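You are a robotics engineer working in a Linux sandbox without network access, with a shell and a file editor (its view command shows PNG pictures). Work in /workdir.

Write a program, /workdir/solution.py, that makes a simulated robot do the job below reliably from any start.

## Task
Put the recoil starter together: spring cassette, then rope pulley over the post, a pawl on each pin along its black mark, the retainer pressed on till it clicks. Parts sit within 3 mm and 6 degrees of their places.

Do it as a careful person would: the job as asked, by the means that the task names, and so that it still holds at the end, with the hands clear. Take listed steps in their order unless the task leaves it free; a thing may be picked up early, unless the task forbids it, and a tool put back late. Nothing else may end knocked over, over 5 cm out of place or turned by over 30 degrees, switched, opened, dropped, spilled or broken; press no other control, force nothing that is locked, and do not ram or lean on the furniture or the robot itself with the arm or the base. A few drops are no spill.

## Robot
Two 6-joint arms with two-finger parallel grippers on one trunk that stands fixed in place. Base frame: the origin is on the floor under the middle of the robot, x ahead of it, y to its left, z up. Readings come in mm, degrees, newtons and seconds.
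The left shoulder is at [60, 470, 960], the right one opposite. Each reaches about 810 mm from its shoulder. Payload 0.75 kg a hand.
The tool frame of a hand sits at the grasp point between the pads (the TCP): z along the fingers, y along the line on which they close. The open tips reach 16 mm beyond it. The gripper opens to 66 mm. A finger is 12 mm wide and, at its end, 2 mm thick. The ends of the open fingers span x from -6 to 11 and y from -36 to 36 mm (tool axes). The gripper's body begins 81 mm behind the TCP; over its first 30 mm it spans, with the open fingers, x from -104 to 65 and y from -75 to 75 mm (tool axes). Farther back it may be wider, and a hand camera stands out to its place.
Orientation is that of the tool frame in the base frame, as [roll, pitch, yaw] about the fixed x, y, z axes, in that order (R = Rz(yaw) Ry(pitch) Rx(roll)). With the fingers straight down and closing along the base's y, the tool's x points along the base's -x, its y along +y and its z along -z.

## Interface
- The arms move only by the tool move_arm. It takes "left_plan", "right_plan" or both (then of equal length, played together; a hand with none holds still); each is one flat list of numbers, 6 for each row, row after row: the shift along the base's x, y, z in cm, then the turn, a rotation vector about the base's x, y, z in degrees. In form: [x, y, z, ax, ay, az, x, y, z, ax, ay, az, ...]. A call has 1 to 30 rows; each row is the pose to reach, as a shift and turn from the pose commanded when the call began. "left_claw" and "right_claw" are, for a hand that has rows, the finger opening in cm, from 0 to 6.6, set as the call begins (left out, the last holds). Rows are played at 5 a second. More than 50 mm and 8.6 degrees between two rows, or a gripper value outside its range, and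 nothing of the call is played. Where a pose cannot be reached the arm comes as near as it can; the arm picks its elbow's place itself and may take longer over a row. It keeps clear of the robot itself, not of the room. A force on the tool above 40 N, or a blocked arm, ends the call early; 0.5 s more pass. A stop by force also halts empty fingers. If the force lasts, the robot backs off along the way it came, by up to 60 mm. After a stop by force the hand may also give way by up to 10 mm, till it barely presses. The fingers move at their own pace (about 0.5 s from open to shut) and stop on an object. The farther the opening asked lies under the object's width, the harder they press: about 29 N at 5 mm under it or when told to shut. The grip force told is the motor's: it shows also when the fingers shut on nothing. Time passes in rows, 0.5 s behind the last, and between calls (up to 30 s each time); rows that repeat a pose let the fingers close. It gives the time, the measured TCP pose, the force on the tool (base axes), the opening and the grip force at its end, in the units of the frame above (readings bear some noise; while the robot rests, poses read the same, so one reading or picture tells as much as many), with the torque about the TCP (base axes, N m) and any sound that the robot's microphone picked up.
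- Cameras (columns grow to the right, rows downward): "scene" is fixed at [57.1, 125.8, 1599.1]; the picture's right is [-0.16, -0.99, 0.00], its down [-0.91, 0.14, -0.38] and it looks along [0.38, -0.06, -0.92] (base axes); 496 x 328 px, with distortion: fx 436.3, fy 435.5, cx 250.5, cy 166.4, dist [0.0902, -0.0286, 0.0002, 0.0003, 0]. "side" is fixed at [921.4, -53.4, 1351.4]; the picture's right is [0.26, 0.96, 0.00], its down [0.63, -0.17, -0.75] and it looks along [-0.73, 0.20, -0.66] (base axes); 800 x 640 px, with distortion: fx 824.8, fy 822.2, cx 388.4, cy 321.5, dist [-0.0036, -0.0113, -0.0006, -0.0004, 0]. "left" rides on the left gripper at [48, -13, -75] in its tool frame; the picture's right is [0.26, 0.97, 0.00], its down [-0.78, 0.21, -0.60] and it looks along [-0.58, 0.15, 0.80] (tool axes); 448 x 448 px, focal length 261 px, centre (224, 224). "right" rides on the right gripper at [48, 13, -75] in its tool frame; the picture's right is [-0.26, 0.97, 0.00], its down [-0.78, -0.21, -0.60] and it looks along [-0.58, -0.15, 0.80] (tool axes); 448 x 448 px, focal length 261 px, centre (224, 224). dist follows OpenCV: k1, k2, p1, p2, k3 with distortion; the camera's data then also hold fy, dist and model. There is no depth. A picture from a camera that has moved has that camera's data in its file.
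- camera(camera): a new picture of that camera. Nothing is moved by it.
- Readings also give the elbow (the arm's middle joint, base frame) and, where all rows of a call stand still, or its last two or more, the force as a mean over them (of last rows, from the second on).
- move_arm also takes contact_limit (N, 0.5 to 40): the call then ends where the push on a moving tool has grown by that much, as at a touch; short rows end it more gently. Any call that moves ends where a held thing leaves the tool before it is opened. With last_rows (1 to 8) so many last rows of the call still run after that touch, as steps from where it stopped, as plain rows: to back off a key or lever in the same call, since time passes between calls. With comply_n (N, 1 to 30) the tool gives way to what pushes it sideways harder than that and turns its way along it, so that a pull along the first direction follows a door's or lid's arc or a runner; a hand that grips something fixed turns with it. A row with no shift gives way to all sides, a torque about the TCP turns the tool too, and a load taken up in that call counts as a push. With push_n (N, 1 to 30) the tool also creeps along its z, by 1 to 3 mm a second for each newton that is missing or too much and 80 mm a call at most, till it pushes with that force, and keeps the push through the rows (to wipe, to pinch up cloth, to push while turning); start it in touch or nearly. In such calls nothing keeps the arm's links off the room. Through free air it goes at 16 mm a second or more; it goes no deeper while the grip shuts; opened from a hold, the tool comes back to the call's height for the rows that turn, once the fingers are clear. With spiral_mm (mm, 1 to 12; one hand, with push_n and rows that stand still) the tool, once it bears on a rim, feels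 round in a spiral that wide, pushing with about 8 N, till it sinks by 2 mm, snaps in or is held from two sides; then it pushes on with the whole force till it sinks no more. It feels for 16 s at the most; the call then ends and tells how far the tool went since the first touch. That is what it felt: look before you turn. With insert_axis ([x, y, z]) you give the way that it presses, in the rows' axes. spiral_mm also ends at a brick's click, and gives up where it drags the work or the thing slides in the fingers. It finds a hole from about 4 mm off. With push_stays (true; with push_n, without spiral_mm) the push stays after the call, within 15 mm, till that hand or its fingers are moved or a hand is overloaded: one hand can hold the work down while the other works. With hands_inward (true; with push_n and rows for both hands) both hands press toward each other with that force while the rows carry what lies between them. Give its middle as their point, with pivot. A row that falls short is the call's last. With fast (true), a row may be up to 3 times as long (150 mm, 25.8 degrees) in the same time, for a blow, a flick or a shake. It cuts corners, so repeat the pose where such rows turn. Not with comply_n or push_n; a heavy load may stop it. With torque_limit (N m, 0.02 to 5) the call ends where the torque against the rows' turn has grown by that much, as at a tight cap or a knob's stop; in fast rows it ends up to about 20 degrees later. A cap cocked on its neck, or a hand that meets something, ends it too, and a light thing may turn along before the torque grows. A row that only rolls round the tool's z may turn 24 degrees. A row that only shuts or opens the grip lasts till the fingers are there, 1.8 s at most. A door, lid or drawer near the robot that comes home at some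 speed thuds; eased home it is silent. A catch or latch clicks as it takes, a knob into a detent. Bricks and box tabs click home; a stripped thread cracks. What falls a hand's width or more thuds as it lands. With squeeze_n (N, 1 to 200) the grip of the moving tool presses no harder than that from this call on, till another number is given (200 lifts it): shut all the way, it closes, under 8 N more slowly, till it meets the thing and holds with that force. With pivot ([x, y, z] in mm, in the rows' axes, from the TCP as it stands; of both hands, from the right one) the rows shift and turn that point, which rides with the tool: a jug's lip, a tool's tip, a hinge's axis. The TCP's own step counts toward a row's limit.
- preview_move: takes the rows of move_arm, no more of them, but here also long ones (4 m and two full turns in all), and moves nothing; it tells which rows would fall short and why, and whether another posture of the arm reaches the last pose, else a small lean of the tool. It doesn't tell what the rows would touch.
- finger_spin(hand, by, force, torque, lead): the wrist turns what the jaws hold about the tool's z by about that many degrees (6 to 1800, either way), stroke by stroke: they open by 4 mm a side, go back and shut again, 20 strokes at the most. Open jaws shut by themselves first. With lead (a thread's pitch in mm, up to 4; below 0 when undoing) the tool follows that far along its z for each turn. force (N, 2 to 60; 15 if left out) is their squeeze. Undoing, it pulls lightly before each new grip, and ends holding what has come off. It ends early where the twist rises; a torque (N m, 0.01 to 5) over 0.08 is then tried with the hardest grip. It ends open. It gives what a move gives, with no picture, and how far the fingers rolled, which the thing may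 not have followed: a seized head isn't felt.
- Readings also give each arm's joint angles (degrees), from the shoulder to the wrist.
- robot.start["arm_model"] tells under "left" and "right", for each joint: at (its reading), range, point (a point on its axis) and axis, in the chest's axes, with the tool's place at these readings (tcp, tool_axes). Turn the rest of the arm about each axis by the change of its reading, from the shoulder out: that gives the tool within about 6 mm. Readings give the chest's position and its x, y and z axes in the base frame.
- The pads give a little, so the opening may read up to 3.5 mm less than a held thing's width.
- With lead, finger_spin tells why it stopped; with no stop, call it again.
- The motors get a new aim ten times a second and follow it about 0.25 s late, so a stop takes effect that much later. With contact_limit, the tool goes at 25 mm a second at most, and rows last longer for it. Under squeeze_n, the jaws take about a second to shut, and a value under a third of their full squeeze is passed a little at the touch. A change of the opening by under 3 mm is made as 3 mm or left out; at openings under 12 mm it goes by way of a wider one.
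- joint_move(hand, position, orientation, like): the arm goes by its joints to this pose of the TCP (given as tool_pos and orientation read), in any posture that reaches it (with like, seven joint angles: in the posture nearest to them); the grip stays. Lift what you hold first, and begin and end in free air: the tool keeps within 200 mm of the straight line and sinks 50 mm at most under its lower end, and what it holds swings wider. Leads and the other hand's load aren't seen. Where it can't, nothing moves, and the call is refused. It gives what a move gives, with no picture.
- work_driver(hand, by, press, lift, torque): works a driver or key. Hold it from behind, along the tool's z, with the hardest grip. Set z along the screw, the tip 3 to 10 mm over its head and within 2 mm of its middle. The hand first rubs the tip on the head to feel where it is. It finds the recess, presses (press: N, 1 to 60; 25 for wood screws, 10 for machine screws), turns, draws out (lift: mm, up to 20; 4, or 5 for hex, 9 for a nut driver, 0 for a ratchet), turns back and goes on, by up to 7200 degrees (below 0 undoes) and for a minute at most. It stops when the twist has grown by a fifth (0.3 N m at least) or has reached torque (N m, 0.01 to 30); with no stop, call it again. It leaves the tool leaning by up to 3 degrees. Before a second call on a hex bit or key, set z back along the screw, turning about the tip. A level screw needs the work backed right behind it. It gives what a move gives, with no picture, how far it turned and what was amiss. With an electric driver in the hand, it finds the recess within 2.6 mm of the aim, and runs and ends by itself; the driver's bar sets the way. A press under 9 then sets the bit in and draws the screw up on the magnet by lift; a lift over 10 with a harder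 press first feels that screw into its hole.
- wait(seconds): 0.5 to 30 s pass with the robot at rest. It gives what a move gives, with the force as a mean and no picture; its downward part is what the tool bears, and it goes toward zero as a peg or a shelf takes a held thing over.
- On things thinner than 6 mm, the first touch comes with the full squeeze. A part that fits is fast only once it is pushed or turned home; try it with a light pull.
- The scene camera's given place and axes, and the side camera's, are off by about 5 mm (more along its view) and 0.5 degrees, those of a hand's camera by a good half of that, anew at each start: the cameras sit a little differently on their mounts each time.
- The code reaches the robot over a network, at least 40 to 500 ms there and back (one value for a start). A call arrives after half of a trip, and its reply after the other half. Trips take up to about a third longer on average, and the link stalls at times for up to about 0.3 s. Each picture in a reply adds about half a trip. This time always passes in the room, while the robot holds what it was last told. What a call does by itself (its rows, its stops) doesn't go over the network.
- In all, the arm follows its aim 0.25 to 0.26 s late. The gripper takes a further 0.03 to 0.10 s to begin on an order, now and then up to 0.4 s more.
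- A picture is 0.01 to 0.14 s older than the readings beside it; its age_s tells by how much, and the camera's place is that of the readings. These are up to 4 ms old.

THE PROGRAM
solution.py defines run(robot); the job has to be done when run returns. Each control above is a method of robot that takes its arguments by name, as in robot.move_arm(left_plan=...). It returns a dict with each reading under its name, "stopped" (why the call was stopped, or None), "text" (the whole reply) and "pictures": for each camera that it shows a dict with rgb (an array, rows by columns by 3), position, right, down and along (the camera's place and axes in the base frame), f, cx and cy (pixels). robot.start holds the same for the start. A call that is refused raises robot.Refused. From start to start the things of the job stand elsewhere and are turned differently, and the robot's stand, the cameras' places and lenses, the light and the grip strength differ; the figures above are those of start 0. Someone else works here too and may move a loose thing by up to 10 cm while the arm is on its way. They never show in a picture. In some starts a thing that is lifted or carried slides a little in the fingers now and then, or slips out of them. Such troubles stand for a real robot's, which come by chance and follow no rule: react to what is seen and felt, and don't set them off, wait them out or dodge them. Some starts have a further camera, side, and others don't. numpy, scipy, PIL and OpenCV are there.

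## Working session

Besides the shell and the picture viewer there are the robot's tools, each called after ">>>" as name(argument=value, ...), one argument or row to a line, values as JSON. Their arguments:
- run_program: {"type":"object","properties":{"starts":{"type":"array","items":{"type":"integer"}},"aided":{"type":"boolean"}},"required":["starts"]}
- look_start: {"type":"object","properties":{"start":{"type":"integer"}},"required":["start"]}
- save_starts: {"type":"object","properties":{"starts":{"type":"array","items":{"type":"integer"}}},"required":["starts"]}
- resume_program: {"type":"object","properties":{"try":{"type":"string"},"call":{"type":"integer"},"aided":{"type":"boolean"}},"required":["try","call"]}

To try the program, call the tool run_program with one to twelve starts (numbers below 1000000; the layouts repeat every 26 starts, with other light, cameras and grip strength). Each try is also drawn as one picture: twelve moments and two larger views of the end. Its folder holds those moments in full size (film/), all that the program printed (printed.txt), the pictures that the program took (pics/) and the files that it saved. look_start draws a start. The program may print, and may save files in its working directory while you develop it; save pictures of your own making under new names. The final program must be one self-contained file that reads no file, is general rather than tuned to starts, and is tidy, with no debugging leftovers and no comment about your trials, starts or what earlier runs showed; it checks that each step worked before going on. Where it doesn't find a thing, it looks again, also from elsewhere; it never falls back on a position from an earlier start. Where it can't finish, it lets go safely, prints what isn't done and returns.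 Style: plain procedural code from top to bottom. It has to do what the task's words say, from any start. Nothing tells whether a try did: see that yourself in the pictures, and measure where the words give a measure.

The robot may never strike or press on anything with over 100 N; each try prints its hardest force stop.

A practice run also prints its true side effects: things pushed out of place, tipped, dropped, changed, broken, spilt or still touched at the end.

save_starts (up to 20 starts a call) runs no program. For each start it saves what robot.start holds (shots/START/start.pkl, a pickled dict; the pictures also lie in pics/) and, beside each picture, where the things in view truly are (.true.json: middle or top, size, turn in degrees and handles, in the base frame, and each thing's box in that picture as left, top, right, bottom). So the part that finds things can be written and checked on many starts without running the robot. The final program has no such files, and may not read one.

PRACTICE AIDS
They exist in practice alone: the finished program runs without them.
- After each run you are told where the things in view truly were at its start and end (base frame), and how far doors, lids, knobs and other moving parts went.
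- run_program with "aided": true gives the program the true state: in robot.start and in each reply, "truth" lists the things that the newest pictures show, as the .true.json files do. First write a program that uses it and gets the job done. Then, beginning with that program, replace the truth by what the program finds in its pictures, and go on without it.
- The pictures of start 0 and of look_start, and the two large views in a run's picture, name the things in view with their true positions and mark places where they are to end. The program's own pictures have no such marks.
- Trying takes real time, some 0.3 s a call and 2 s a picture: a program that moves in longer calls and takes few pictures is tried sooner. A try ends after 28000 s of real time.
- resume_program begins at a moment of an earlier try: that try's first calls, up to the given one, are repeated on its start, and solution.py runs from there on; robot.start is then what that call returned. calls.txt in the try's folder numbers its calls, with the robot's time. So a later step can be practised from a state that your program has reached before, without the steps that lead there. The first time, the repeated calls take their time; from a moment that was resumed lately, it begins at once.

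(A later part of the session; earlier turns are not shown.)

View /workdir/pics/m.png

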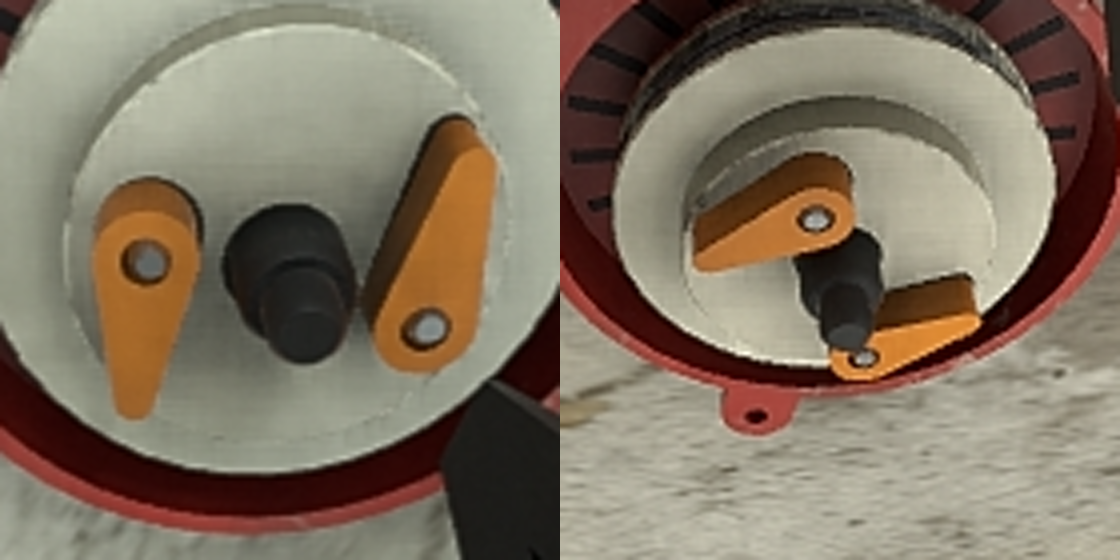

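```bash
cd /workdir && cat src/g_job.py
```

```text
# ------------------------------------------------------------------ planning

HOVER = 64.0                # things are carried this high, over the housing's post


def new_grip(shut, opening, width, tilt, risk, misfit=np.eye(4)):
    """A way to hold a part: the tool's pose on it before and after the fingers shut and draw
    it straight, the opening to come with, the width held and a price for its being unsure."""
    return SimpleNamespace(pose=misfit @ shut, shut=shut, opening=opening, width=width, tilt=tilt, risk=risk)


def grips(kind, to_seat=True):
    """The grips for a part. To be seated, a pawl is held across its head with its inner flank flat on a pad,
    or the finger would not fit in beside the post. Else it may also be taken by its ends, or askew:
    then its head rolls forward along a pad as the fingers draw it straight.
    The pulley must not come between the camera and the housing."""
    height, opening, width = {"cassette": (1.5, 66, 54.4), "pulley": (14.5, 66, 52.0),
                              "pawl": (3.5, 42, 10.5), "retainer": (7.0, 46, 20.5)}[kind]
    ways = [(0, spin, 0, width, 0) for spin in range(0, 360, 15)]
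    if kind == "pawl":
        ways = [(-skew / 22, spin + side * PAWL_TAPER, side * skew, width, (skew / 8) ** 2) for spin in (0, 180)
                for side, skew in ([(-1, 0)] if to_seat else product((-1, 1), (0, 22)))]
        if not to_seat:
            ways += [(7.7, spin + off, 0, 25.7, 1 + (off / 9) ** 2) for spin in (90, 270) for off in (-14, -7, 0, 7, 14)]
    holds, least = [], -20 if kind == "pulley" and to_seat else -40
    for (along, spin, skew, width, risk), tilt in product(ways, range(least, 55, 5)):
        slant = 5 * np.sin(np.radians(tilt))
        tips = (slant, 0, max(height, 1 + abs(slant)) if kind == "pawl" else height + abs(slant))
        shut = pose((along, 0, 0), spin) @ pose(tips, 0, 180 - tilt) @ pose(-FINGERTIP)
        holds.append(new_grip(shut, opening, width, tilt, risk, pose(yaw=skew) @ pose((abs(skew) / 7.5, 0, 0))))
    return holds


def tight_grips(kind):
    """The grips for a part that lies askew or hemmed in, with the fingers only a little open.
    A pawl may be rolled a little between the pads, or be held by its ends from far round its side."""
    rolls = [pose((0, 0, 4.5)) @ from_vector((0, 0, 0, roll, 0, 0)) @ pose((0, 0, -4.5)) for roll in (0, 20, -20)]
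    holds = []
    for grip, roll, spare in product(grips(kind, False), rolls[:3 if kind == "pawl" else 1], (8, 14)):
        misfit = roll @ grip.pose @ inv(grip.shut)
        if kind != "pawl" or grip.width < PAWL_LENGTH:
            holds.append(new_grip(grip.shut, min(WIDE_OPEN, grip.width + spare + norm(to_vector(misfit)[3:]) / 4),
                                  grip.width, grip.tilt, grip.risk + lean_of(roll) / 10 + 10 / spare, misfit))
    spins = (80, 90, 100, 260, 270, 280) if kind == "pawl" else ()
    for spin, tilt, depth, spare in product(spins, range(-70, 45, 5), (0, 1.2, 2.4, 3.6), (8, 14)):
        shut = pose((7.7, 0, 4.5), spin, 180 - tilt) @ pose((0, 0, depth) - FINGERTIP)
        holds.append(new_grip(shut, 26 + spare, 26.0, tilt, 12 - 2 * depth + 10 / spare))
    return holds


def seat_price(world, arm, frame, grip, solids):
    """The cost of holding a part at its seat. The camera judges best from straight above,
    and an outstretched arm is unsteady."""
    elbow = joints_for(arm, raised(frame @ grip.pose, 30))[2]
    return (cost(world, arm, frame @ grip.pose, HAND_POINTS, solids) + ((grip.tilt + 26) / 45) ** 2
            + (max(0, 58 - elbow) / 8) ** 2)


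def seat_options(world, arm, thing):
    """For each grip that will do, the easiest seat: price, grip, base and place."""
    solids, options, known = cylinders(others(world, thing)), [], {}
    places = [(base, place, base.pose @ place) for base, place in seats(world, thing.kind)]
    sequel = [0] * len(places)
    if thing.kind == "pulley":
        sequel = [min(50, *(seat_price(world, other, frame @ PINS[0], grip, solids)
                            for other in world.arms for grip in grips("pawl")[::2])) for _, _, frame in places]
    for grip in grips(thing.kind):
        prices = []
        for (_, _, frame), extra in zip(places, sequel):
            key = tuple(np.round(frame @ grip.pose, 2).ravel())
            if key not in known:
                known[key] = seat_price(world, arm, frame, grip, solids)
            prices.append(known[key] + 2 * extra)
        if min(prices) < np.inf:
            options.append((min(prices) - 2 * min(sequel), grip, *places[np.argmin(prices)][:2]))
    return options


def pick_price(world, arm, thing, grip):
    solids = cylinders(others(world, thing))
    return (cost(world, arm, thing.pose @ grip.pose, hand_points(grip.opening), solids) + grip.risk
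            + 0.7 * (not arm.calibrated) + 2 * world.failures * world.chance.random())


def plan_rescue(world, thing):
    """Arm and grip for a part that lies askew or on top of something. The fingers have to fit
    in between what is around it, and should come down level with each other."""
    solids, options = cylinders(others(world, thing)), []
    with_bench = np.vstack([solids, (*thing.pose[:2, 3], 200, BENCH_HEIGHT - 2, -np.inf)])
    faces = [thing.pose @ face for face in FACES[:2 if thing.kind == "pawl" else 1]]
    for face, arm, grip in product(faces, world.arms, tight_grips(thing.kind)):
        tool = face @ grip.pose
        price = cost(world, arm, tool, HAND_POINTS, solids)
        if price < np.inf:
            gap = min(clearance(world, tool, hand_points(opening), with_bench)
                      for opening in np.linspace(grip.opening, grip.width + 2, 3))
            price += grip.risk + max(0, 2.5 - gap) ** 2 + (tool[2, 1] / 0.2) ** 2 + 2 * (not arm.calibrated)
            if gap > -4:
                options.append((price + 2 * world.failures * world.chance.random(), face, arm, grip))
    if not options:
        raise Failure(f"no hand can get at the {thing.kind}")
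    _, thing.pose, arm, grip = min(options, key=lambda option: option[0])
    note('RESCUE', _, arm.side, 'tilt', grip.tilt, 'open', grip.opening, grip.width, 'risk', grip.risk, 'z', (thing.pose @ grip.pose)[:3, 2], 'y', (thing.pose @ grip.pose)[:3, 1], 'gap', clearance(world, thing.pose @ grip.pose, hand_points(grip.opening), with_bench))
    return arm, grip, None, None


def free_spots(world, thing):
    """Spots on the bench with room for a part."""
    bench, solids = known_bench(world), np.vstack([cylinders(others(world, thing)), world.clutter])
    return [spot for spot in GRID[::10, ::10].reshape(-1, 2) if depth_in(bench, spot) > RADIUS[thing.kind] - 15
            and (norm(solids[:, :2] - spot, axis=1) - solids[:, 2]).min() > RADIUS[thing.kind] + 28]


def resting_place(world, arm):
    """Where an arm can put back what it holds: where that came from, or near there.
    If the hand cannot lean back far enough to lay it flat, it has to topple the rest of the way."""
    thing, grasp = arm.grasp.thing, arm.grasp
    points, solids = hand_points(arm.opening + 16, (thing.kind, grasp.pose)), cylinders(others(world, thing))
    rest = min(0, 35 - np.degrees(np.arcsin(grasp.pose[0, 2])))
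    attitude = inv(grasp.pose) @ pose(FINGERTIP, 0, rest) @ pose(-FINGERTIP) @ grasp.pose
    home = thing.home[:2, 3]
    frames = [pose((*spot, BENCH_HEIGHT), yaw_of(thing.home) + turn) @ attitude
              for spot in [home] + sorted(free_spots(world, thing), key=lambda spot: norm(spot - home))[:40]
              for turn in range(0, 360, 30)]
    return min(frames, key=lambda frame: cost(world, arm, frame @ inv(grasp.pose), points, solids)
               + norm(frame[:2, 3] - home) / 30 + norm(to_vector(inv(held_pose(arm)) @ frame)) / 60)


def plan_relay(world, thing, endings):
    """The easiest way to set a part down where an arm can take it on to its seat."""
    solids, spots, best = cylinders(others(world, thing)), free_spots(world, thing), (np.inf,)
    for arm, (finisher, options) in product(world.arms, endings):
        picks = sorted(((pick_price(world, arm, thing, grip), grip) for grip in grips(thing.kind, False)),
                       key=lambda pick: pick[0])[:12]
        options = sorted(options, key=lambda option: option[0])[:12]
        if not options or picks[0][0] + options[0][0] > best[0]:
            continue
        spots.sort(key=lambda spot: max(distance(arm, spot) - 40, distance(finisher, spot), 480)
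                   + 0.1 * norm(spot - thing.pose[:2, 3]))
        for spot, yaw in product(spots[:12:2], range(0, 360, 20)):
            frame = pose((*spot, BENCH_HEIGHT), yaw)
            first, grip = min(((price + strain(arm, frame @ grip.shut), grip) for price, grip in picks),
                              key=lambda leg: leg[0])
            second, last = min(((option[0] + strain(finisher, frame @ option[1].pose), option[1])
                                for option in options), key=lambda leg: leg[0])
            price = first / 2 + min(second, 30 + distance(finisher, spot) / 20) + 0.7 * (not finisher.calibrated)
            if price < best[0] and all(clearance(world, frame @ hold.shut, hand_points(hold.opening), solids) > 10
                                       for hold in (grip, last)):
                best = price, arm, grip, None, frame
    return best


def plan(world, thing):
    """The next move of a part: arm, grip, base and place; without a base, a stop on the bench."""
    endings = [(arm, seat_options(world, arm, thing)) for arm in world.arms]
    moves = [(price + pick_price(world, arm, thing, grip), arm, grip, base, place)
             for arm, options in endings for price, grip, base, place in options]
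    best = min(moves, key=lambda option: option[0], default=(np.inf,))
    easiest = min([option[0] for _, options in endings for option in options], default=np.inf)
    if best[0] > easiest + 6:
        relay = plan_relay(world, thing, endings)
        note(' direct', best[0], 'relay', relay[0], 'easiest', easiest)
        best = relay if relay[0] + 3 < best[0] else best
    if best[0] == np.inf:
        raise Failure(f"no arm can bring the {thing.kind} to its seat")
    note('PLAN', thing.kind, best[0], best[1].side, 'tilt', best[2].tilt, 'w', best[2].width, 'relay' if best[3] is None else 'seat', best[4][:2, 3], joints_for(best[1], thing.pose @ best[2].pose))
    return best[1:]


# ------------------------------------------------------------------ handling a part

def held_pose(arm):
    return tool_of(arm) @ arm.grasp.pose


def holding(arm):
    return arm.grasp is not None and abs(arm.opening - arm.grasp.grip.width) < 1 + 0.07 * arm.grasp.grip.width


def rise(arm, height=HOVER):
    """Lift the fingertips, or the underside of what they hold, to a height over the bench."""
    tool = tool_of(arm)
    lowest = held_pose(arm)[2, 3] if arm.grasp else carry_points(tool, FINGERTIP)[2] - 2
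    if BENCH_HEIGHT + height - lowest > 3:
        move(arm, raised(tool, BENCH_HEIGHT + height - lowest), step=9)


def take(world, arm, thing, grip):
    """Come down on a part, looking on the way, grip it and lift it."""
    thing.measured = False
    set_opening(arm, grip.opening)
    travel(world, arm, raised(thing.pose @ grip.pose, max(35, BENCH_HEIGHT + HOVER - thing.pose[2, 3])))
    flat = lies_flat(thing.pose)
    for height, span in ((22, 18), (0, 5)):
        picture = behind(hand_picture(arm), ("post", world.housing.pose))
        keep('over_' + thing.kind, arm, picture)
        guess = raised(thing.pose, BENCH_HEIGHT - thing.pose[2, 3]) if flat else thing.pose
        found, quality = wide_fit(picture, thing.kind, guess, span, ON_BENCH if flat else 3 * ASKEW,
                                  NEAR_YAWS.get(thing.kind, (0,)))
        note('  over', quality, to_vector(inv(thing.pose) @ found), found[2, 3] - BENCH_HEIGHT)
        if quality < SEEN:
            raise Failure(f"the {thing.kind} is not where it was")
        thing.pose = level(found) if flat else found
        goal = thing.pose @ grip.pose
        move(arm, raised(goal, height + 14), raised(goal, height + 2), step=8)
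    settle(arm, raised(goal, 2))
    height = lower(arm, goal, FINGERTIP, beyond=0 if flat else 0.7)
    if height > 4:
        raise Failure(f"the fingers do not get down beside the {thing.kind}")
    if thing.kind == "retainer" and height < -2.2:
        settle(arm, goal, across=1.5, upright=1.5)
    relax(arm)
    note('  grip at', miss(arm, arm.joints, goal, FINGERTIP))
    in_hand = inv(tool_of(arm)) @ goal @ inv(grip.shut)
    in_hand[1, 3] = inv(grip.shut)[1, 3]
    if thing.kind == "pawl":
        in_hand[:3, :3] = inv(grip.shut)[:3, :3]
    for squeeze in (6 if thing.kind == "pawl" else 200, 200):
        set_opening(arm, 0, squeeze_n=squeeze)
        note('  shut', arm.opening, miss(arm, arm.joints, goal, FINGERTIP))
    arm.grasp = SimpleNamespace(thing=thing, pose=in_hand, prior=in_hand, grip=grip)
    if flat or thing.home is None:
        thing.home = thing.pose
        world.stands.append(thing.pose[:2, 3])
    note('  width', arm.opening)
    if not holding(arm):
        raise Failure(f"the fingers have missed the {thing.kind}")
    rise(arm)
    picture = hand_picture(arm)
    keep('held_' + thing.kind, arm, picture)
    sight_held(arm, picture)


def sight_held(arm, picture):
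    """Measure how the part lies in the fingers. It may have slid along the pads, or turned between them."""
    grasp, tool = arm.grasp, tool_of(arm)
    kind, guess, yaw = grasp.thing.kind, tool @ grasp.prior, bearing(grasp.prior[1, :2]) - 90
    if not holding(arm):
        raise Failure(f"the {kind} has slipped out of the fingers")

    def seek(doubt, slides, drops=(0,), spins=(0,)):
        return best_fit([close_fit(picture, kind, guess, doubt, guess @ pose((*slide * heading(yaw), -drop), spin))
                         for slide, drop, spin in product(slides, drops, spins)])

    found, quality = seek(doubts(2.5, 0.6, 0.7, 1, 1, 12 if kind == "pulley" else 3, yaw=yaw), (0, 2, -2))
    note('  held', quality, to_vector(inv(guess @ pose(yaw=yaw)) @ found @ pose(yaw=yaw)))
    if quality < 0.88:
        slid = seek(doubts(4, 0.6, 3, 1, 6, 12, yaw=yaw), (0, 3, -3, 6, -6), (0, 3, -3, 6),
                    (0, 15, -15) if kind == "pawl" else (0,))
        note('  loose', slid[1], to_vector(inv(guess @ pose(yaw=yaw)) @ slid[0] @ pose(yaw=yaw)))
        if slid[1] > quality + 0.12:
            found, quality = slid
            grasp.prior = inv(tool) @ found
    if quality < CLEAR[kind] - 0.25:
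        keep('heldbad_' + kind, arm, picture)
        raise Failure(f"the {kind} lies badly in the fingers")
    grasp.pose = inv(tool) @ found


def aim(world, arm, base, place):
    """From one picture of both the part and its seat: the tool pose at which it sits."""
    picture, kind = hand_picture(arm), arm.grasp.thing.kind
    keep('aim_' + kind, arm, picture)
    sight_held(arm, picture)
    if kind == "pawl" and abs(yaw_of(arm.grasp.grip.shut @ arm.grasp.pose)) > 9:
        raise Failure("the pawl has turned in the fingers")
    sight_assembly(world, behind(picture, (kind, held_pose(arm))))
    target = base.pose @ place
    if kind != "pawl":
        target = pose(target[:3, 3], yaw_of(held_pose(arm)))
    return target @ inv(arm.grasp.pose)


def release(arm, spread=16.0):
    """Open the fingers by so much and lift them away."""
    thing = arm.grasp.thing
    thing.pose, thing.measured, arm.grasp = level(held_pose(arm)), False, None
    set_opening(arm, min(WIDE_OPEN, arm.opening + spread))
    keep('open_' + thing.kind, arm, hand_picture(arm))
    rise(arm, max(HOVER, thing.pose[2, 3] - BENCH_HEIGHT + 30))
    set_opening(arm, WIDE_OPEN)


def put_down(world, arm, frame):
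    """Set the held part on the bench."""
    goal = frame @ inv(arm.grasp.pose)
    travel(world, arm, raised(goal, HOVER))
    move(arm, raised(goal, 8), step=9)
    lower(arm, goal, arm.grasp.pose[:3, 3], beyond=2)
    relax(arm)
    release(arm)


def roll_to_mark(world, arm, place):
    """The pulley may have turned under the pawl that is held on its pin: roll the hand after it.
    Gives the pawl's height over its seat, as last seen."""
    for tries_left in (2, 1, 0):
        error = miss(arm, arm.joints, aim(world, arm, world.pulley, place), arm.grasp.pose[:3, 3])
        note('  ROLL', -error[5], 'height', -error[2])
        if -error[2] > 3.5 or abs(error[5]) < 2.2 or not tries_left:
            return -error[2]
        send(arm, [arm.command @ pose(yaw=np.clip(error[5], -7, 7) / tool_of(arm)[2, 2])] * 2)


def insert(world, arm, base, place):
    """Line the held part up over its post or pin and let it down; if it catches, try again."""
    kind, entry = arm.grasp.thing.kind, ENTRY[arm.grasp.thing.kind]
    travel(world, arm, raised(base.pose @ place @ inv(arm.grasp.pose), entry + 21))
    goal = aim(world, arm, base, place)
    move(arm, raised(goal, entry + 13), step=6)
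    settle(arm, raised(goal, entry + 13), arm.grasp.pose[:3, 3], across=1.2)
    for along, across in ((0, 0), (0, 0), (0.9, 0), (-0.9, 0), (0, 0.9), (0, -0.9), (1.8, 0), (-1.8, 0)):
        shift = pose(pose(yaw=yaw_of(goal))[:3, :3] @ (along, across, 0))
        for _ in range(4):
            move(arm, raised(shift @ goal, entry + 4), step=3)
            settle(arm, raised(shift @ goal, entry + 4), arm.grasp.pose[:3, 3], across=0.5, upright=1.6)
            goal = aim(world, arm, base, place)
            error = miss(arm, steady_joints(arm), shift @ goal, arm.grasp.pose[:3, 3])
            note('  lined', error)
            if norm(error[:2]) < 1 and norm(error[3:]) < 3:
                break
        height = lower(arm, shift @ goal, arm.grasp.pose[:3, 3], -1.3 if kind == "pawl" else 4, entry)
        note('  LOWERED', kind, height)
        if kind == "pawl":
            height = roll_to_mark(world, arm, place)
        if height < {"pawl": 3.5, "retainer": 5}.get(kind, 2.5):
            return
        move(arm, raised(tool_of(arm), entry + 4 - height), step=4, free=False)
        goal = aim(world, arm, base, place)
    raise Failure(f"the {kind} does not go on")


def pinched_span(tool):
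    """From where to where, across the fingers, a pawl reaches in between the pads of a tool on it."""
    rim = teardrop(PAWL_HEAD, PAWL_TIP, PAWL_LENGTH, count=60)[0]
    x, y, z = (carry_points(inv(tool), [(*point, z) for point in rim for z in (5, 7, 9)]) - FINGERTIP).T
    between = y[(np.abs(x) < 5.4) & (z < 0)]
    return between.min(), between.max()


def plan_pinch(world, pawl):
    """Arm, tool pose on the pulley and opening with which to swing a pawl toward its mark."""
    solids, options = cylinders(others(world, pawl)), []
    post = cylinders([SimpleNamespace(kind="post", pose=world.housing.pose)])
    for grip, skew in product(grips("pawl"), (0, 15, -15, 30, -30, 45, -45)):
        ahead = 2.5 + max(grip.pose[0, 2], -5 * grip.pose[0, 2])
        tool = pose((PAWL_LENGTH, 0, 1), skew) @ pose((ahead, 0, 0), PAWL_TAPER) @ grip.pose
        low, high = pinched_span(tool)
        tool = tool @ pose((0, (low + high) / 2, 0))
        for arm, most in product(world.arms, (30, 18, 9)):
            swing = np.clip(off_mark(pawl), -most, most)
            opening = high - low + 2 * (PAWL_LENGTH * abs(np.sin(np.radians(swing))) + 2.5)
            place = pin_of(pawl) @ pose(yaw=off_mark(pawl) - swing) @ tool
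            price = seat_price(world, arm, world.pulley.pose @ place @ inv(grip.pose), grip, solids)
            if price < np.inf:
                gap = clearance(world, world.pulley.pose @ place, hand_points(opening), post)
                price += (4 / gap if gap > 1 else np.inf) + (skew / 20) ** 2 + 2 * arm.parked - abs(swing) / 4
                options.append((price, arm, place, opening))
    best = min(options, key=lambda option: option[0], default=(np.inf,))
    if best[0] == np.inf:
        raise Failure("no arm can get at the pawl's tip")
    note('PINCH', best[0], best[1].side, best[3], 'yaw', yaw_of(inv(pin_of(pawl)) @ best[2]), joints_for(best[1], world.pulley.pose @ best[2]))
    return best[1:]


def turn_to_mark(world, pawl):
    """Swing a pawl round its pin: the fingers close gently on its tip, over the mark's."""
    arm, place, opening = plan_pinch(world, pawl)
    use(world, arm)
    travel(world, arm, raised(world.pulley.pose @ place, 26))
    for height, across in ((16, 1.2), (8, 0.6), (0, 0.5)):
        picture = hand_picture(arm)
        keep('pinch_pawl', arm, picture)
        sight_assembly(world, picture)
        set_opening(arm, opening)
        goal = raised(world.pulley.pose @ place, height)
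        move(arm, goal, step=4)
        settle(arm, goal, across=across, upright=1.5)
    note('  pinch at', to_vector(inv(goal) @ tool_of(arm)))
    set_opening(arm, 0, squeeze_n=6)
    note('  pinched', arm.opening)
    set_opening(arm, opening)
    rise(arm)
    set_opening(arm, WIDE_OPEN)


def inspect_pawls(world):
    """See both pawls on their pins, and give the one that lies farther off its mark."""
    spot, pawls = world.housing.pose[:2, 3], seated(world, "pawl")
    arm = min(world.arms, key=lambda arm: distance(arm, spot) + 150 * arm.parked)
    use(world, arm)
    for turn in (0, 50, -50, 0):
        picture = look_at(world, arm, spot, turn, 20, 85)
        keep('inspect_pawl', arm, picture)
        seen = sight_assembly(world, picture)
        note('  MARKS', len(seen), np.array([off_mark(pawl) for pawl in pawls]))
        if len(seen) == 2:
            return max(pawls, key=lambda pawl: abs(off_mark(pawl)))
        for pawl in pawls:
            if all(pawl is not other for other in seen):
                picture = behind(picture, ("post", world.housing.pose))
                found = sight_pawl(picture, world.pulley.pose @ pin_of(pawl), 2.4, range(-120, 121, 8))
                if found is not None:
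                    pawl.place = inv(world.pulley.pose) @ found
        place_housing(world, world.housing.pose)
    for pawl in pawls:
        if all(pawl is not other for other in seen):
            pawl.base, pawl.measured = None, False
    raise Failure("a pawl is not on its pin")


def align_pawls(world):
    for count in range(12):
        pawl = inspect_pawls(world)
        if abs(off_mark(pawl)) < 2.3 + 0.2 * count:
            return
        turn_to_mark(world, pawl)
    raise Failure("a pawl does not come to lie along its mark")


def press_home(arm):
    """Press the held retainer straight down, harder and harder, until it clicks.
    Each joint is led by as much as it gives under that push."""
    start = backward(arm.side, arm.command)
    lead = -effects(arm, arm.joints, arm.grasp.pose[:3, 3])[2] * GIVE
    commands = [forward(arm.side, start + lead * push) for push in range(0, 70, 5)]
    for count in range(1, len(commands)):
        if arm.clicked or arm.reply[arm.side + "_force"][2] > 32:
            break
        send(arm, [commands[count]] * 2)
        note('  push', count, carry_points(held_pose(arm), (0, 0, 0)), arm.reply[arm.side + '_force'], arm.clicked)
    send(arm, commands[count - 1::-1])
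    if not arm.clicked:
        raise Failure("the retainer does not click")


def check_seat(world, arm, thing, base, place):
    """Look at a part that has been let go."""
    picture = hand_picture(arm)
    keep('after_' + thing.kind, arm, picture)
    sight_assembly(world, behind(picture, (thing.kind, thing.pose)))
    if not sight_seated(world, picture, thing, base, place):
        raise Failure(f"the {thing.kind} is not to be seen at its place")


# ------------------------------------------------------------------ the job

def recover(world, arm):
    """After a mishap, put back what a hand still holds and lift the hand clear."""
    for thing in world.things[1:]:
        thing.measured = False
    if arm.parked:
        return
    set_opening(arm, 0 if holding(arm) else min(WIDE_OPEN, arm.opening + 16))
    if holding(arm) and arm.grasp.thing.base is None:
        rise(arm)
        if not world.housing.measured:
            survey(world)
        put_down(world, arm, resting_place(world, arm))
    elif holding(arm):
        release(arm)
    elif arm.grasp:
        arm.grasp.thing.pose = pose((*held_pose(arm)[:2, 3], BENCH_HEIGHT))
    arm.grasp = None
    rise(arm)


def let_go(world, arm):
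    """Set down what a hand holds right where it is."""
    if holding(arm):
        frame = held_pose(arm)
        lower(arm, raised(tool_of(arm), BENCH_HEIGHT - frame[2, 3]), arm.grasp.pose[:3, 3], beyond=2)
        release(arm)
    arm.grasp = None
    rise(arm)


def install(world, kind):
    """Bring a part of this kind to its seat, if need be with stops on the bench."""
    if not world.housing.measured:
        find_housing(world)
    for _ in range(8):
        thing = find(world, kind)
        if thing.base is not None:
            return
        arm, grip, base, place = (plan if lies_flat(thing.pose) else plan_rescue)(world, thing)
        if not arm.calibrated:
            calibrate(world, arm)
            continue
        if kind == "retainer" and base is not None:
            align_pawls(world)
        use(world, arm)
        take(world, arm, thing, grip)
        if base is not None:
            break
        put_down(world, arm, resting_place(world, arm) if place is None else place)
    else:
        raise Failure(f"the {kind} cannot be brought within reach")
    arm.clicked = False
    insert(world, arm, base, place)
    if kind == "retainer":
        press_home(arm)
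        thing.base, thing.place = base, place
    if kind != "pawl":
        relax(arm)
    release(arm, 3.3 if kind == "pawl" else 16)
    check_seat(world, arm, thing, base, place)


def to_do(world):
    return [thing.kind for thing in sorted(world.things[1:], key=lambda thing: SEAT[thing.kind]) if thing.base is None]


def run(robot):
    world = new_world(robot)
    while to_do(world) and world.failures < 6:
        if attempt(install, world, to_do(world)[0]):
            world.failures = 0
        else:
            world.failures += 1
            for arm in world.arms:
                attempt(recover, world, arm) or attempt(let_go, world, arm)
    for arm in world.arms:
        attempt(park, world, arm)
    print("Not done: " + ", ".join(to_do(world)) if to_do(world) else "The starter is assembled.")
```

```bash
cd /workdir && cat src/e_plan.py && cat src/build.sh && cat ed.py
```

```text
# ------------------------------------------------------------------ keeping clear

BEAM_FRONT, BEAM_TOP, TRUNK_FRONT = 192.0, 836.0, 40.0      # the robot's own crossbeam and trunk


def box_points(*spans):
    axes = [np.linspace(low, high, int((high - low) / 18) + 2) for low, high in spans]
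    points = np.array(list(product(*axes)))
    return points[((points == points.min(0)) | (points == points.max(0))).sum(1) > 1]


HAND_POINTS = np.vstack([
    box_points((-32, 27), (-78, 78), (-115, -72)), box_points((-105, -55), (-25, 25), (-140, -86)),
    box_points((36, 64), (-24, 24), (-100, -72)),
    [(*point, z) for point in ring(45, 12)[0] for z in range(-120, -240, -25)]])
FINGER_EDGES = FINGER[[0, 1, 2, 0]] + np.linspace(0, 1, 9)[:, None, None] ** 2 * (FINGER[3:] - FINGER[[0, 1, 2, 0]])
FINGER_POINTS = np.vstack([box_points((-30, 27), (0, 30), (-70, -50)), *FINGER_EDGES,
                           *(FINGER_EDGES[:5, ::2] + FINGER_EDGES[:5, 1::2]) / 2])


def cylinders(things):
    """What the things take up, as rows of x, y, radius, top and bore."""
    return np.array([(*carry_points(thing.pose, (x, y, 0))[:2], radius, thing.pose[2, 3] + top, *(bore or [-np.inf]))
                     for thing in things if thing.pose is not None
                     for x, y, radius, _, top, *bore in BODY[thing.kind]]).reshape(-1, 5)


def others(world, thing):
    return [other for other in world.things if other is not thing]


def hand_points(opening, load=None):
    """Points on the hand, in the tool frame; load is a held thing's kind and pose there."""
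    finger = FINGER_POINTS + (0, opening / 2, 0)
    points = [HAND_POINTS, finger, finger * (1, -1, 1)]
    if load:
        for x, y, radius, bottom, _ in BODY[load[0]]:
            points.append(carry_points(load[1], np.c_[ring(radius, 12)[0] + (x, y), [bottom] * 12]))
    return np.vstack(points)


def clearance(world, tool, points, solids):
    """The least gap between the hand and the solids, the clutter, the bench and the robot's body."""
    points = carry_points(tool, points)
    gap = min(np.maximum(points[:, 0] - BEAM_FRONT, np.abs(points[:, 2] - BEAM_TOP + 30) - 30).min(),
              points[:, 0].min() - TRUNK_FRONT, points[:len(HAND_POINTS), 2].min() - BENCH_HEIGHT)
    solids = np.vstack([solids, world.clutter])
    solids = solids[norm(solids[:, :2] - tool[:2, 3], axis=1) < solids[:, 2] + 220]
    if len(solids):
        outward = np.hypot(points[:, :1] - solids[:, 0], points[:, 1:2] - solids[:, 1])
        beside = np.maximum(outward - solids[:, 2], solids[:, 4] - outward)
        gap = min(gap, np.maximum(beside, points[:, 2:] - solids[:, 3]).min())
    return gap


def known_bench(world):
    """The outline of where the bench is known to be: between the things that stand or stood on it."""
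    corners = [thing.pose[:2, 3] for thing in world.things if thing.pose is not None] + world.stands
    return cv2.convexHull(np.array(corners + list(world.clutter[:3, :2]), np.float32))


def depth_in(outline, spot):
    return cv2.pointPolygonTest(outline, (float(spot[0]), float(spot[1])), True)


def strain(arm, tool):
    """How awkward a pose is for the arm; infinite where it cannot be taken."""
    q = joints_for(arm, tool)
    if (q != q.clip(*WORK_RANGE)).any():
        return np.inf
    tilt = 180 - lean_of(tool)
    return (tilt / 20) ** 2 + (q[5] / 120) ** 2 + (q[3] / 40) ** 2 + (
        max(0, 42 - q[2]) / 15 + max(0, q[1] - 62) / 3 + max(0, q[1] - 68) * 8 + max(0, 22 - q[4]) / 4)


def cost(world, arm, tool, points, solids):
    """Strain, plus a price for coming near anything."""
    price = strain(arm, tool)
    if price < np.inf:
        gap = clearance(world, tool, points, solids)
        price += 4 * max(0, 1 - gap / 25) ** 2 if gap > 3 else np.inf
    return price


def within_reach(arm, tool):
    """The pose, drawn toward the shoulder if it lies too far out, and with the wrist bent no more than it can."""
    wrist = tool[:3, 3] - HAND * tool[:3, 2] - carry_points(arm.base, SHOULDER[arm.side])
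    room = np.sqrt(max(WRIST_REACH ** 2 - wrist[2] ** 2, 0))
    q = joints_for(arm, pose((*wrist[:2] * min(0, room / norm(wrist[:2]) - 1), 0)) @ tool)
    q[4] = min(q[4], WORK_RANGE[1, 4])
    return tool_at(arm, q)


def travel(world, arm, goal):
    """Go to a pose by a way that keeps the hand and its load clear of everything, and if it can,
    the load over the bench. Only near its ends may that way come as close to things as these do."""
    start, bench = tool_of(arm), arm.grasp and known_bench(world)
    points = hand_points(arm.opening, arm.grasp and (arm.grasp.thing.kind, arm.grasp.pose))
    solids = cylinders(others(world, arm.grasp and arm.grasp.thing))
    ends = [(end[:3, 3], clearance(world, end, points, solids) - 2) for end in (start, goal)]

    def spare(tool):
        margin = min(22, *(gap + 0.2 * norm(tool[:3, 3] - end) for end, gap in ends))
        footing = (depth_in(bench, (tool @ arm.grasp.pose)[:, 3]) + 12) / 15 if arm.grasp else np.inf
        return min(clearance(world, tool, points, solids) - margin, footing)

    best = -np.inf, None
    for count in range(200):
        height = max(start[2, 3], goal[2, 3]) + (15 * count if count < 8 else world.chance.uniform(0, 200))
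        stops = [raised(tool, height - tool[2, 3]) for tool in (start, goal)]
        if count >= 8:
            shift = pose((*world.chance.normal(0, 70, 2), 0))
            stops = [stops[0], *[shift @ stop for stop in stops if world.chance.random() < 0.7], stops[1]]
        stops = [within_reach(arm, stop) for stop in stops]
        stops = [stop for stop in stops if min(norm(stop - start), norm(stop - goal)) > 1] + [goal]
        tools = [tool for a, b in zip([start] + stops, stops) for tool in line(arm.side, a, b)]
        path = np.array([joints_for(arm, tool) for tool in tools])
        if np.abs(path - path.clip(*FULL_RANGE)).max() < 2:
            best = max(best, (min(map(spare, tools)), stops), key=lambda way: way[0])
        if best[0] >= -count / 25:
            break
    else:
        raise Failure(f"no free way for the {arm.side} arm")
    note('    way', count, best[0], len(best[1]))
    arm.parked = False
    move(arm, *best[1])


def park(world, arm):
    if not arm.parked:
        out = np.sign(SHOULDER[arm.side][1])
        travel(world, arm, pose((380, out * 580, 1080), 0, 180))
        arm.parked = True


#!/bin/bash
cd /workdir/src
if [ "$1" = final ]; then cat a_geo.py b_move.py c_see.py d_find.py e_plan.py f_look.py g_job.py | grep -vE '^\s*(note|keep)[(.]' > ../solution.py
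else cat a_geo.py b_move.py c_see.py d_find.py e_plan.py f_look.py g_job.py z_dev.py > ../solution.py; fi
python -m pyflakes ../solution.py 2>/dev/null; python -c "import ast;ast.parse(open('../solution.py').read())"; wc -l ../solution.py
def sub(f,a,b):
    f='src/'+f; s=open(f).read(); assert s.count(a)==1,(f,a,s.count(a)); open(f,'w').write(s.replace(a,b))
def func(f,name,new):
    import re
    f='src/'+f; s=open(f).read()
    m=re.search(r'^def '+name+r'\(.*?(?=^\S|\Z)',s[:],re.S|re.M)
    a=m.start(); rest=s[a+4:]
    n=re.search(r'\n\n\n|\n*\Z',rest)
    b=a+4+n.start()
    s=s[:a]+new.strip('\n')+s[b:] if new.strip() else s[:a]+s[b+3:]
    open(f,'w').write(s)
```

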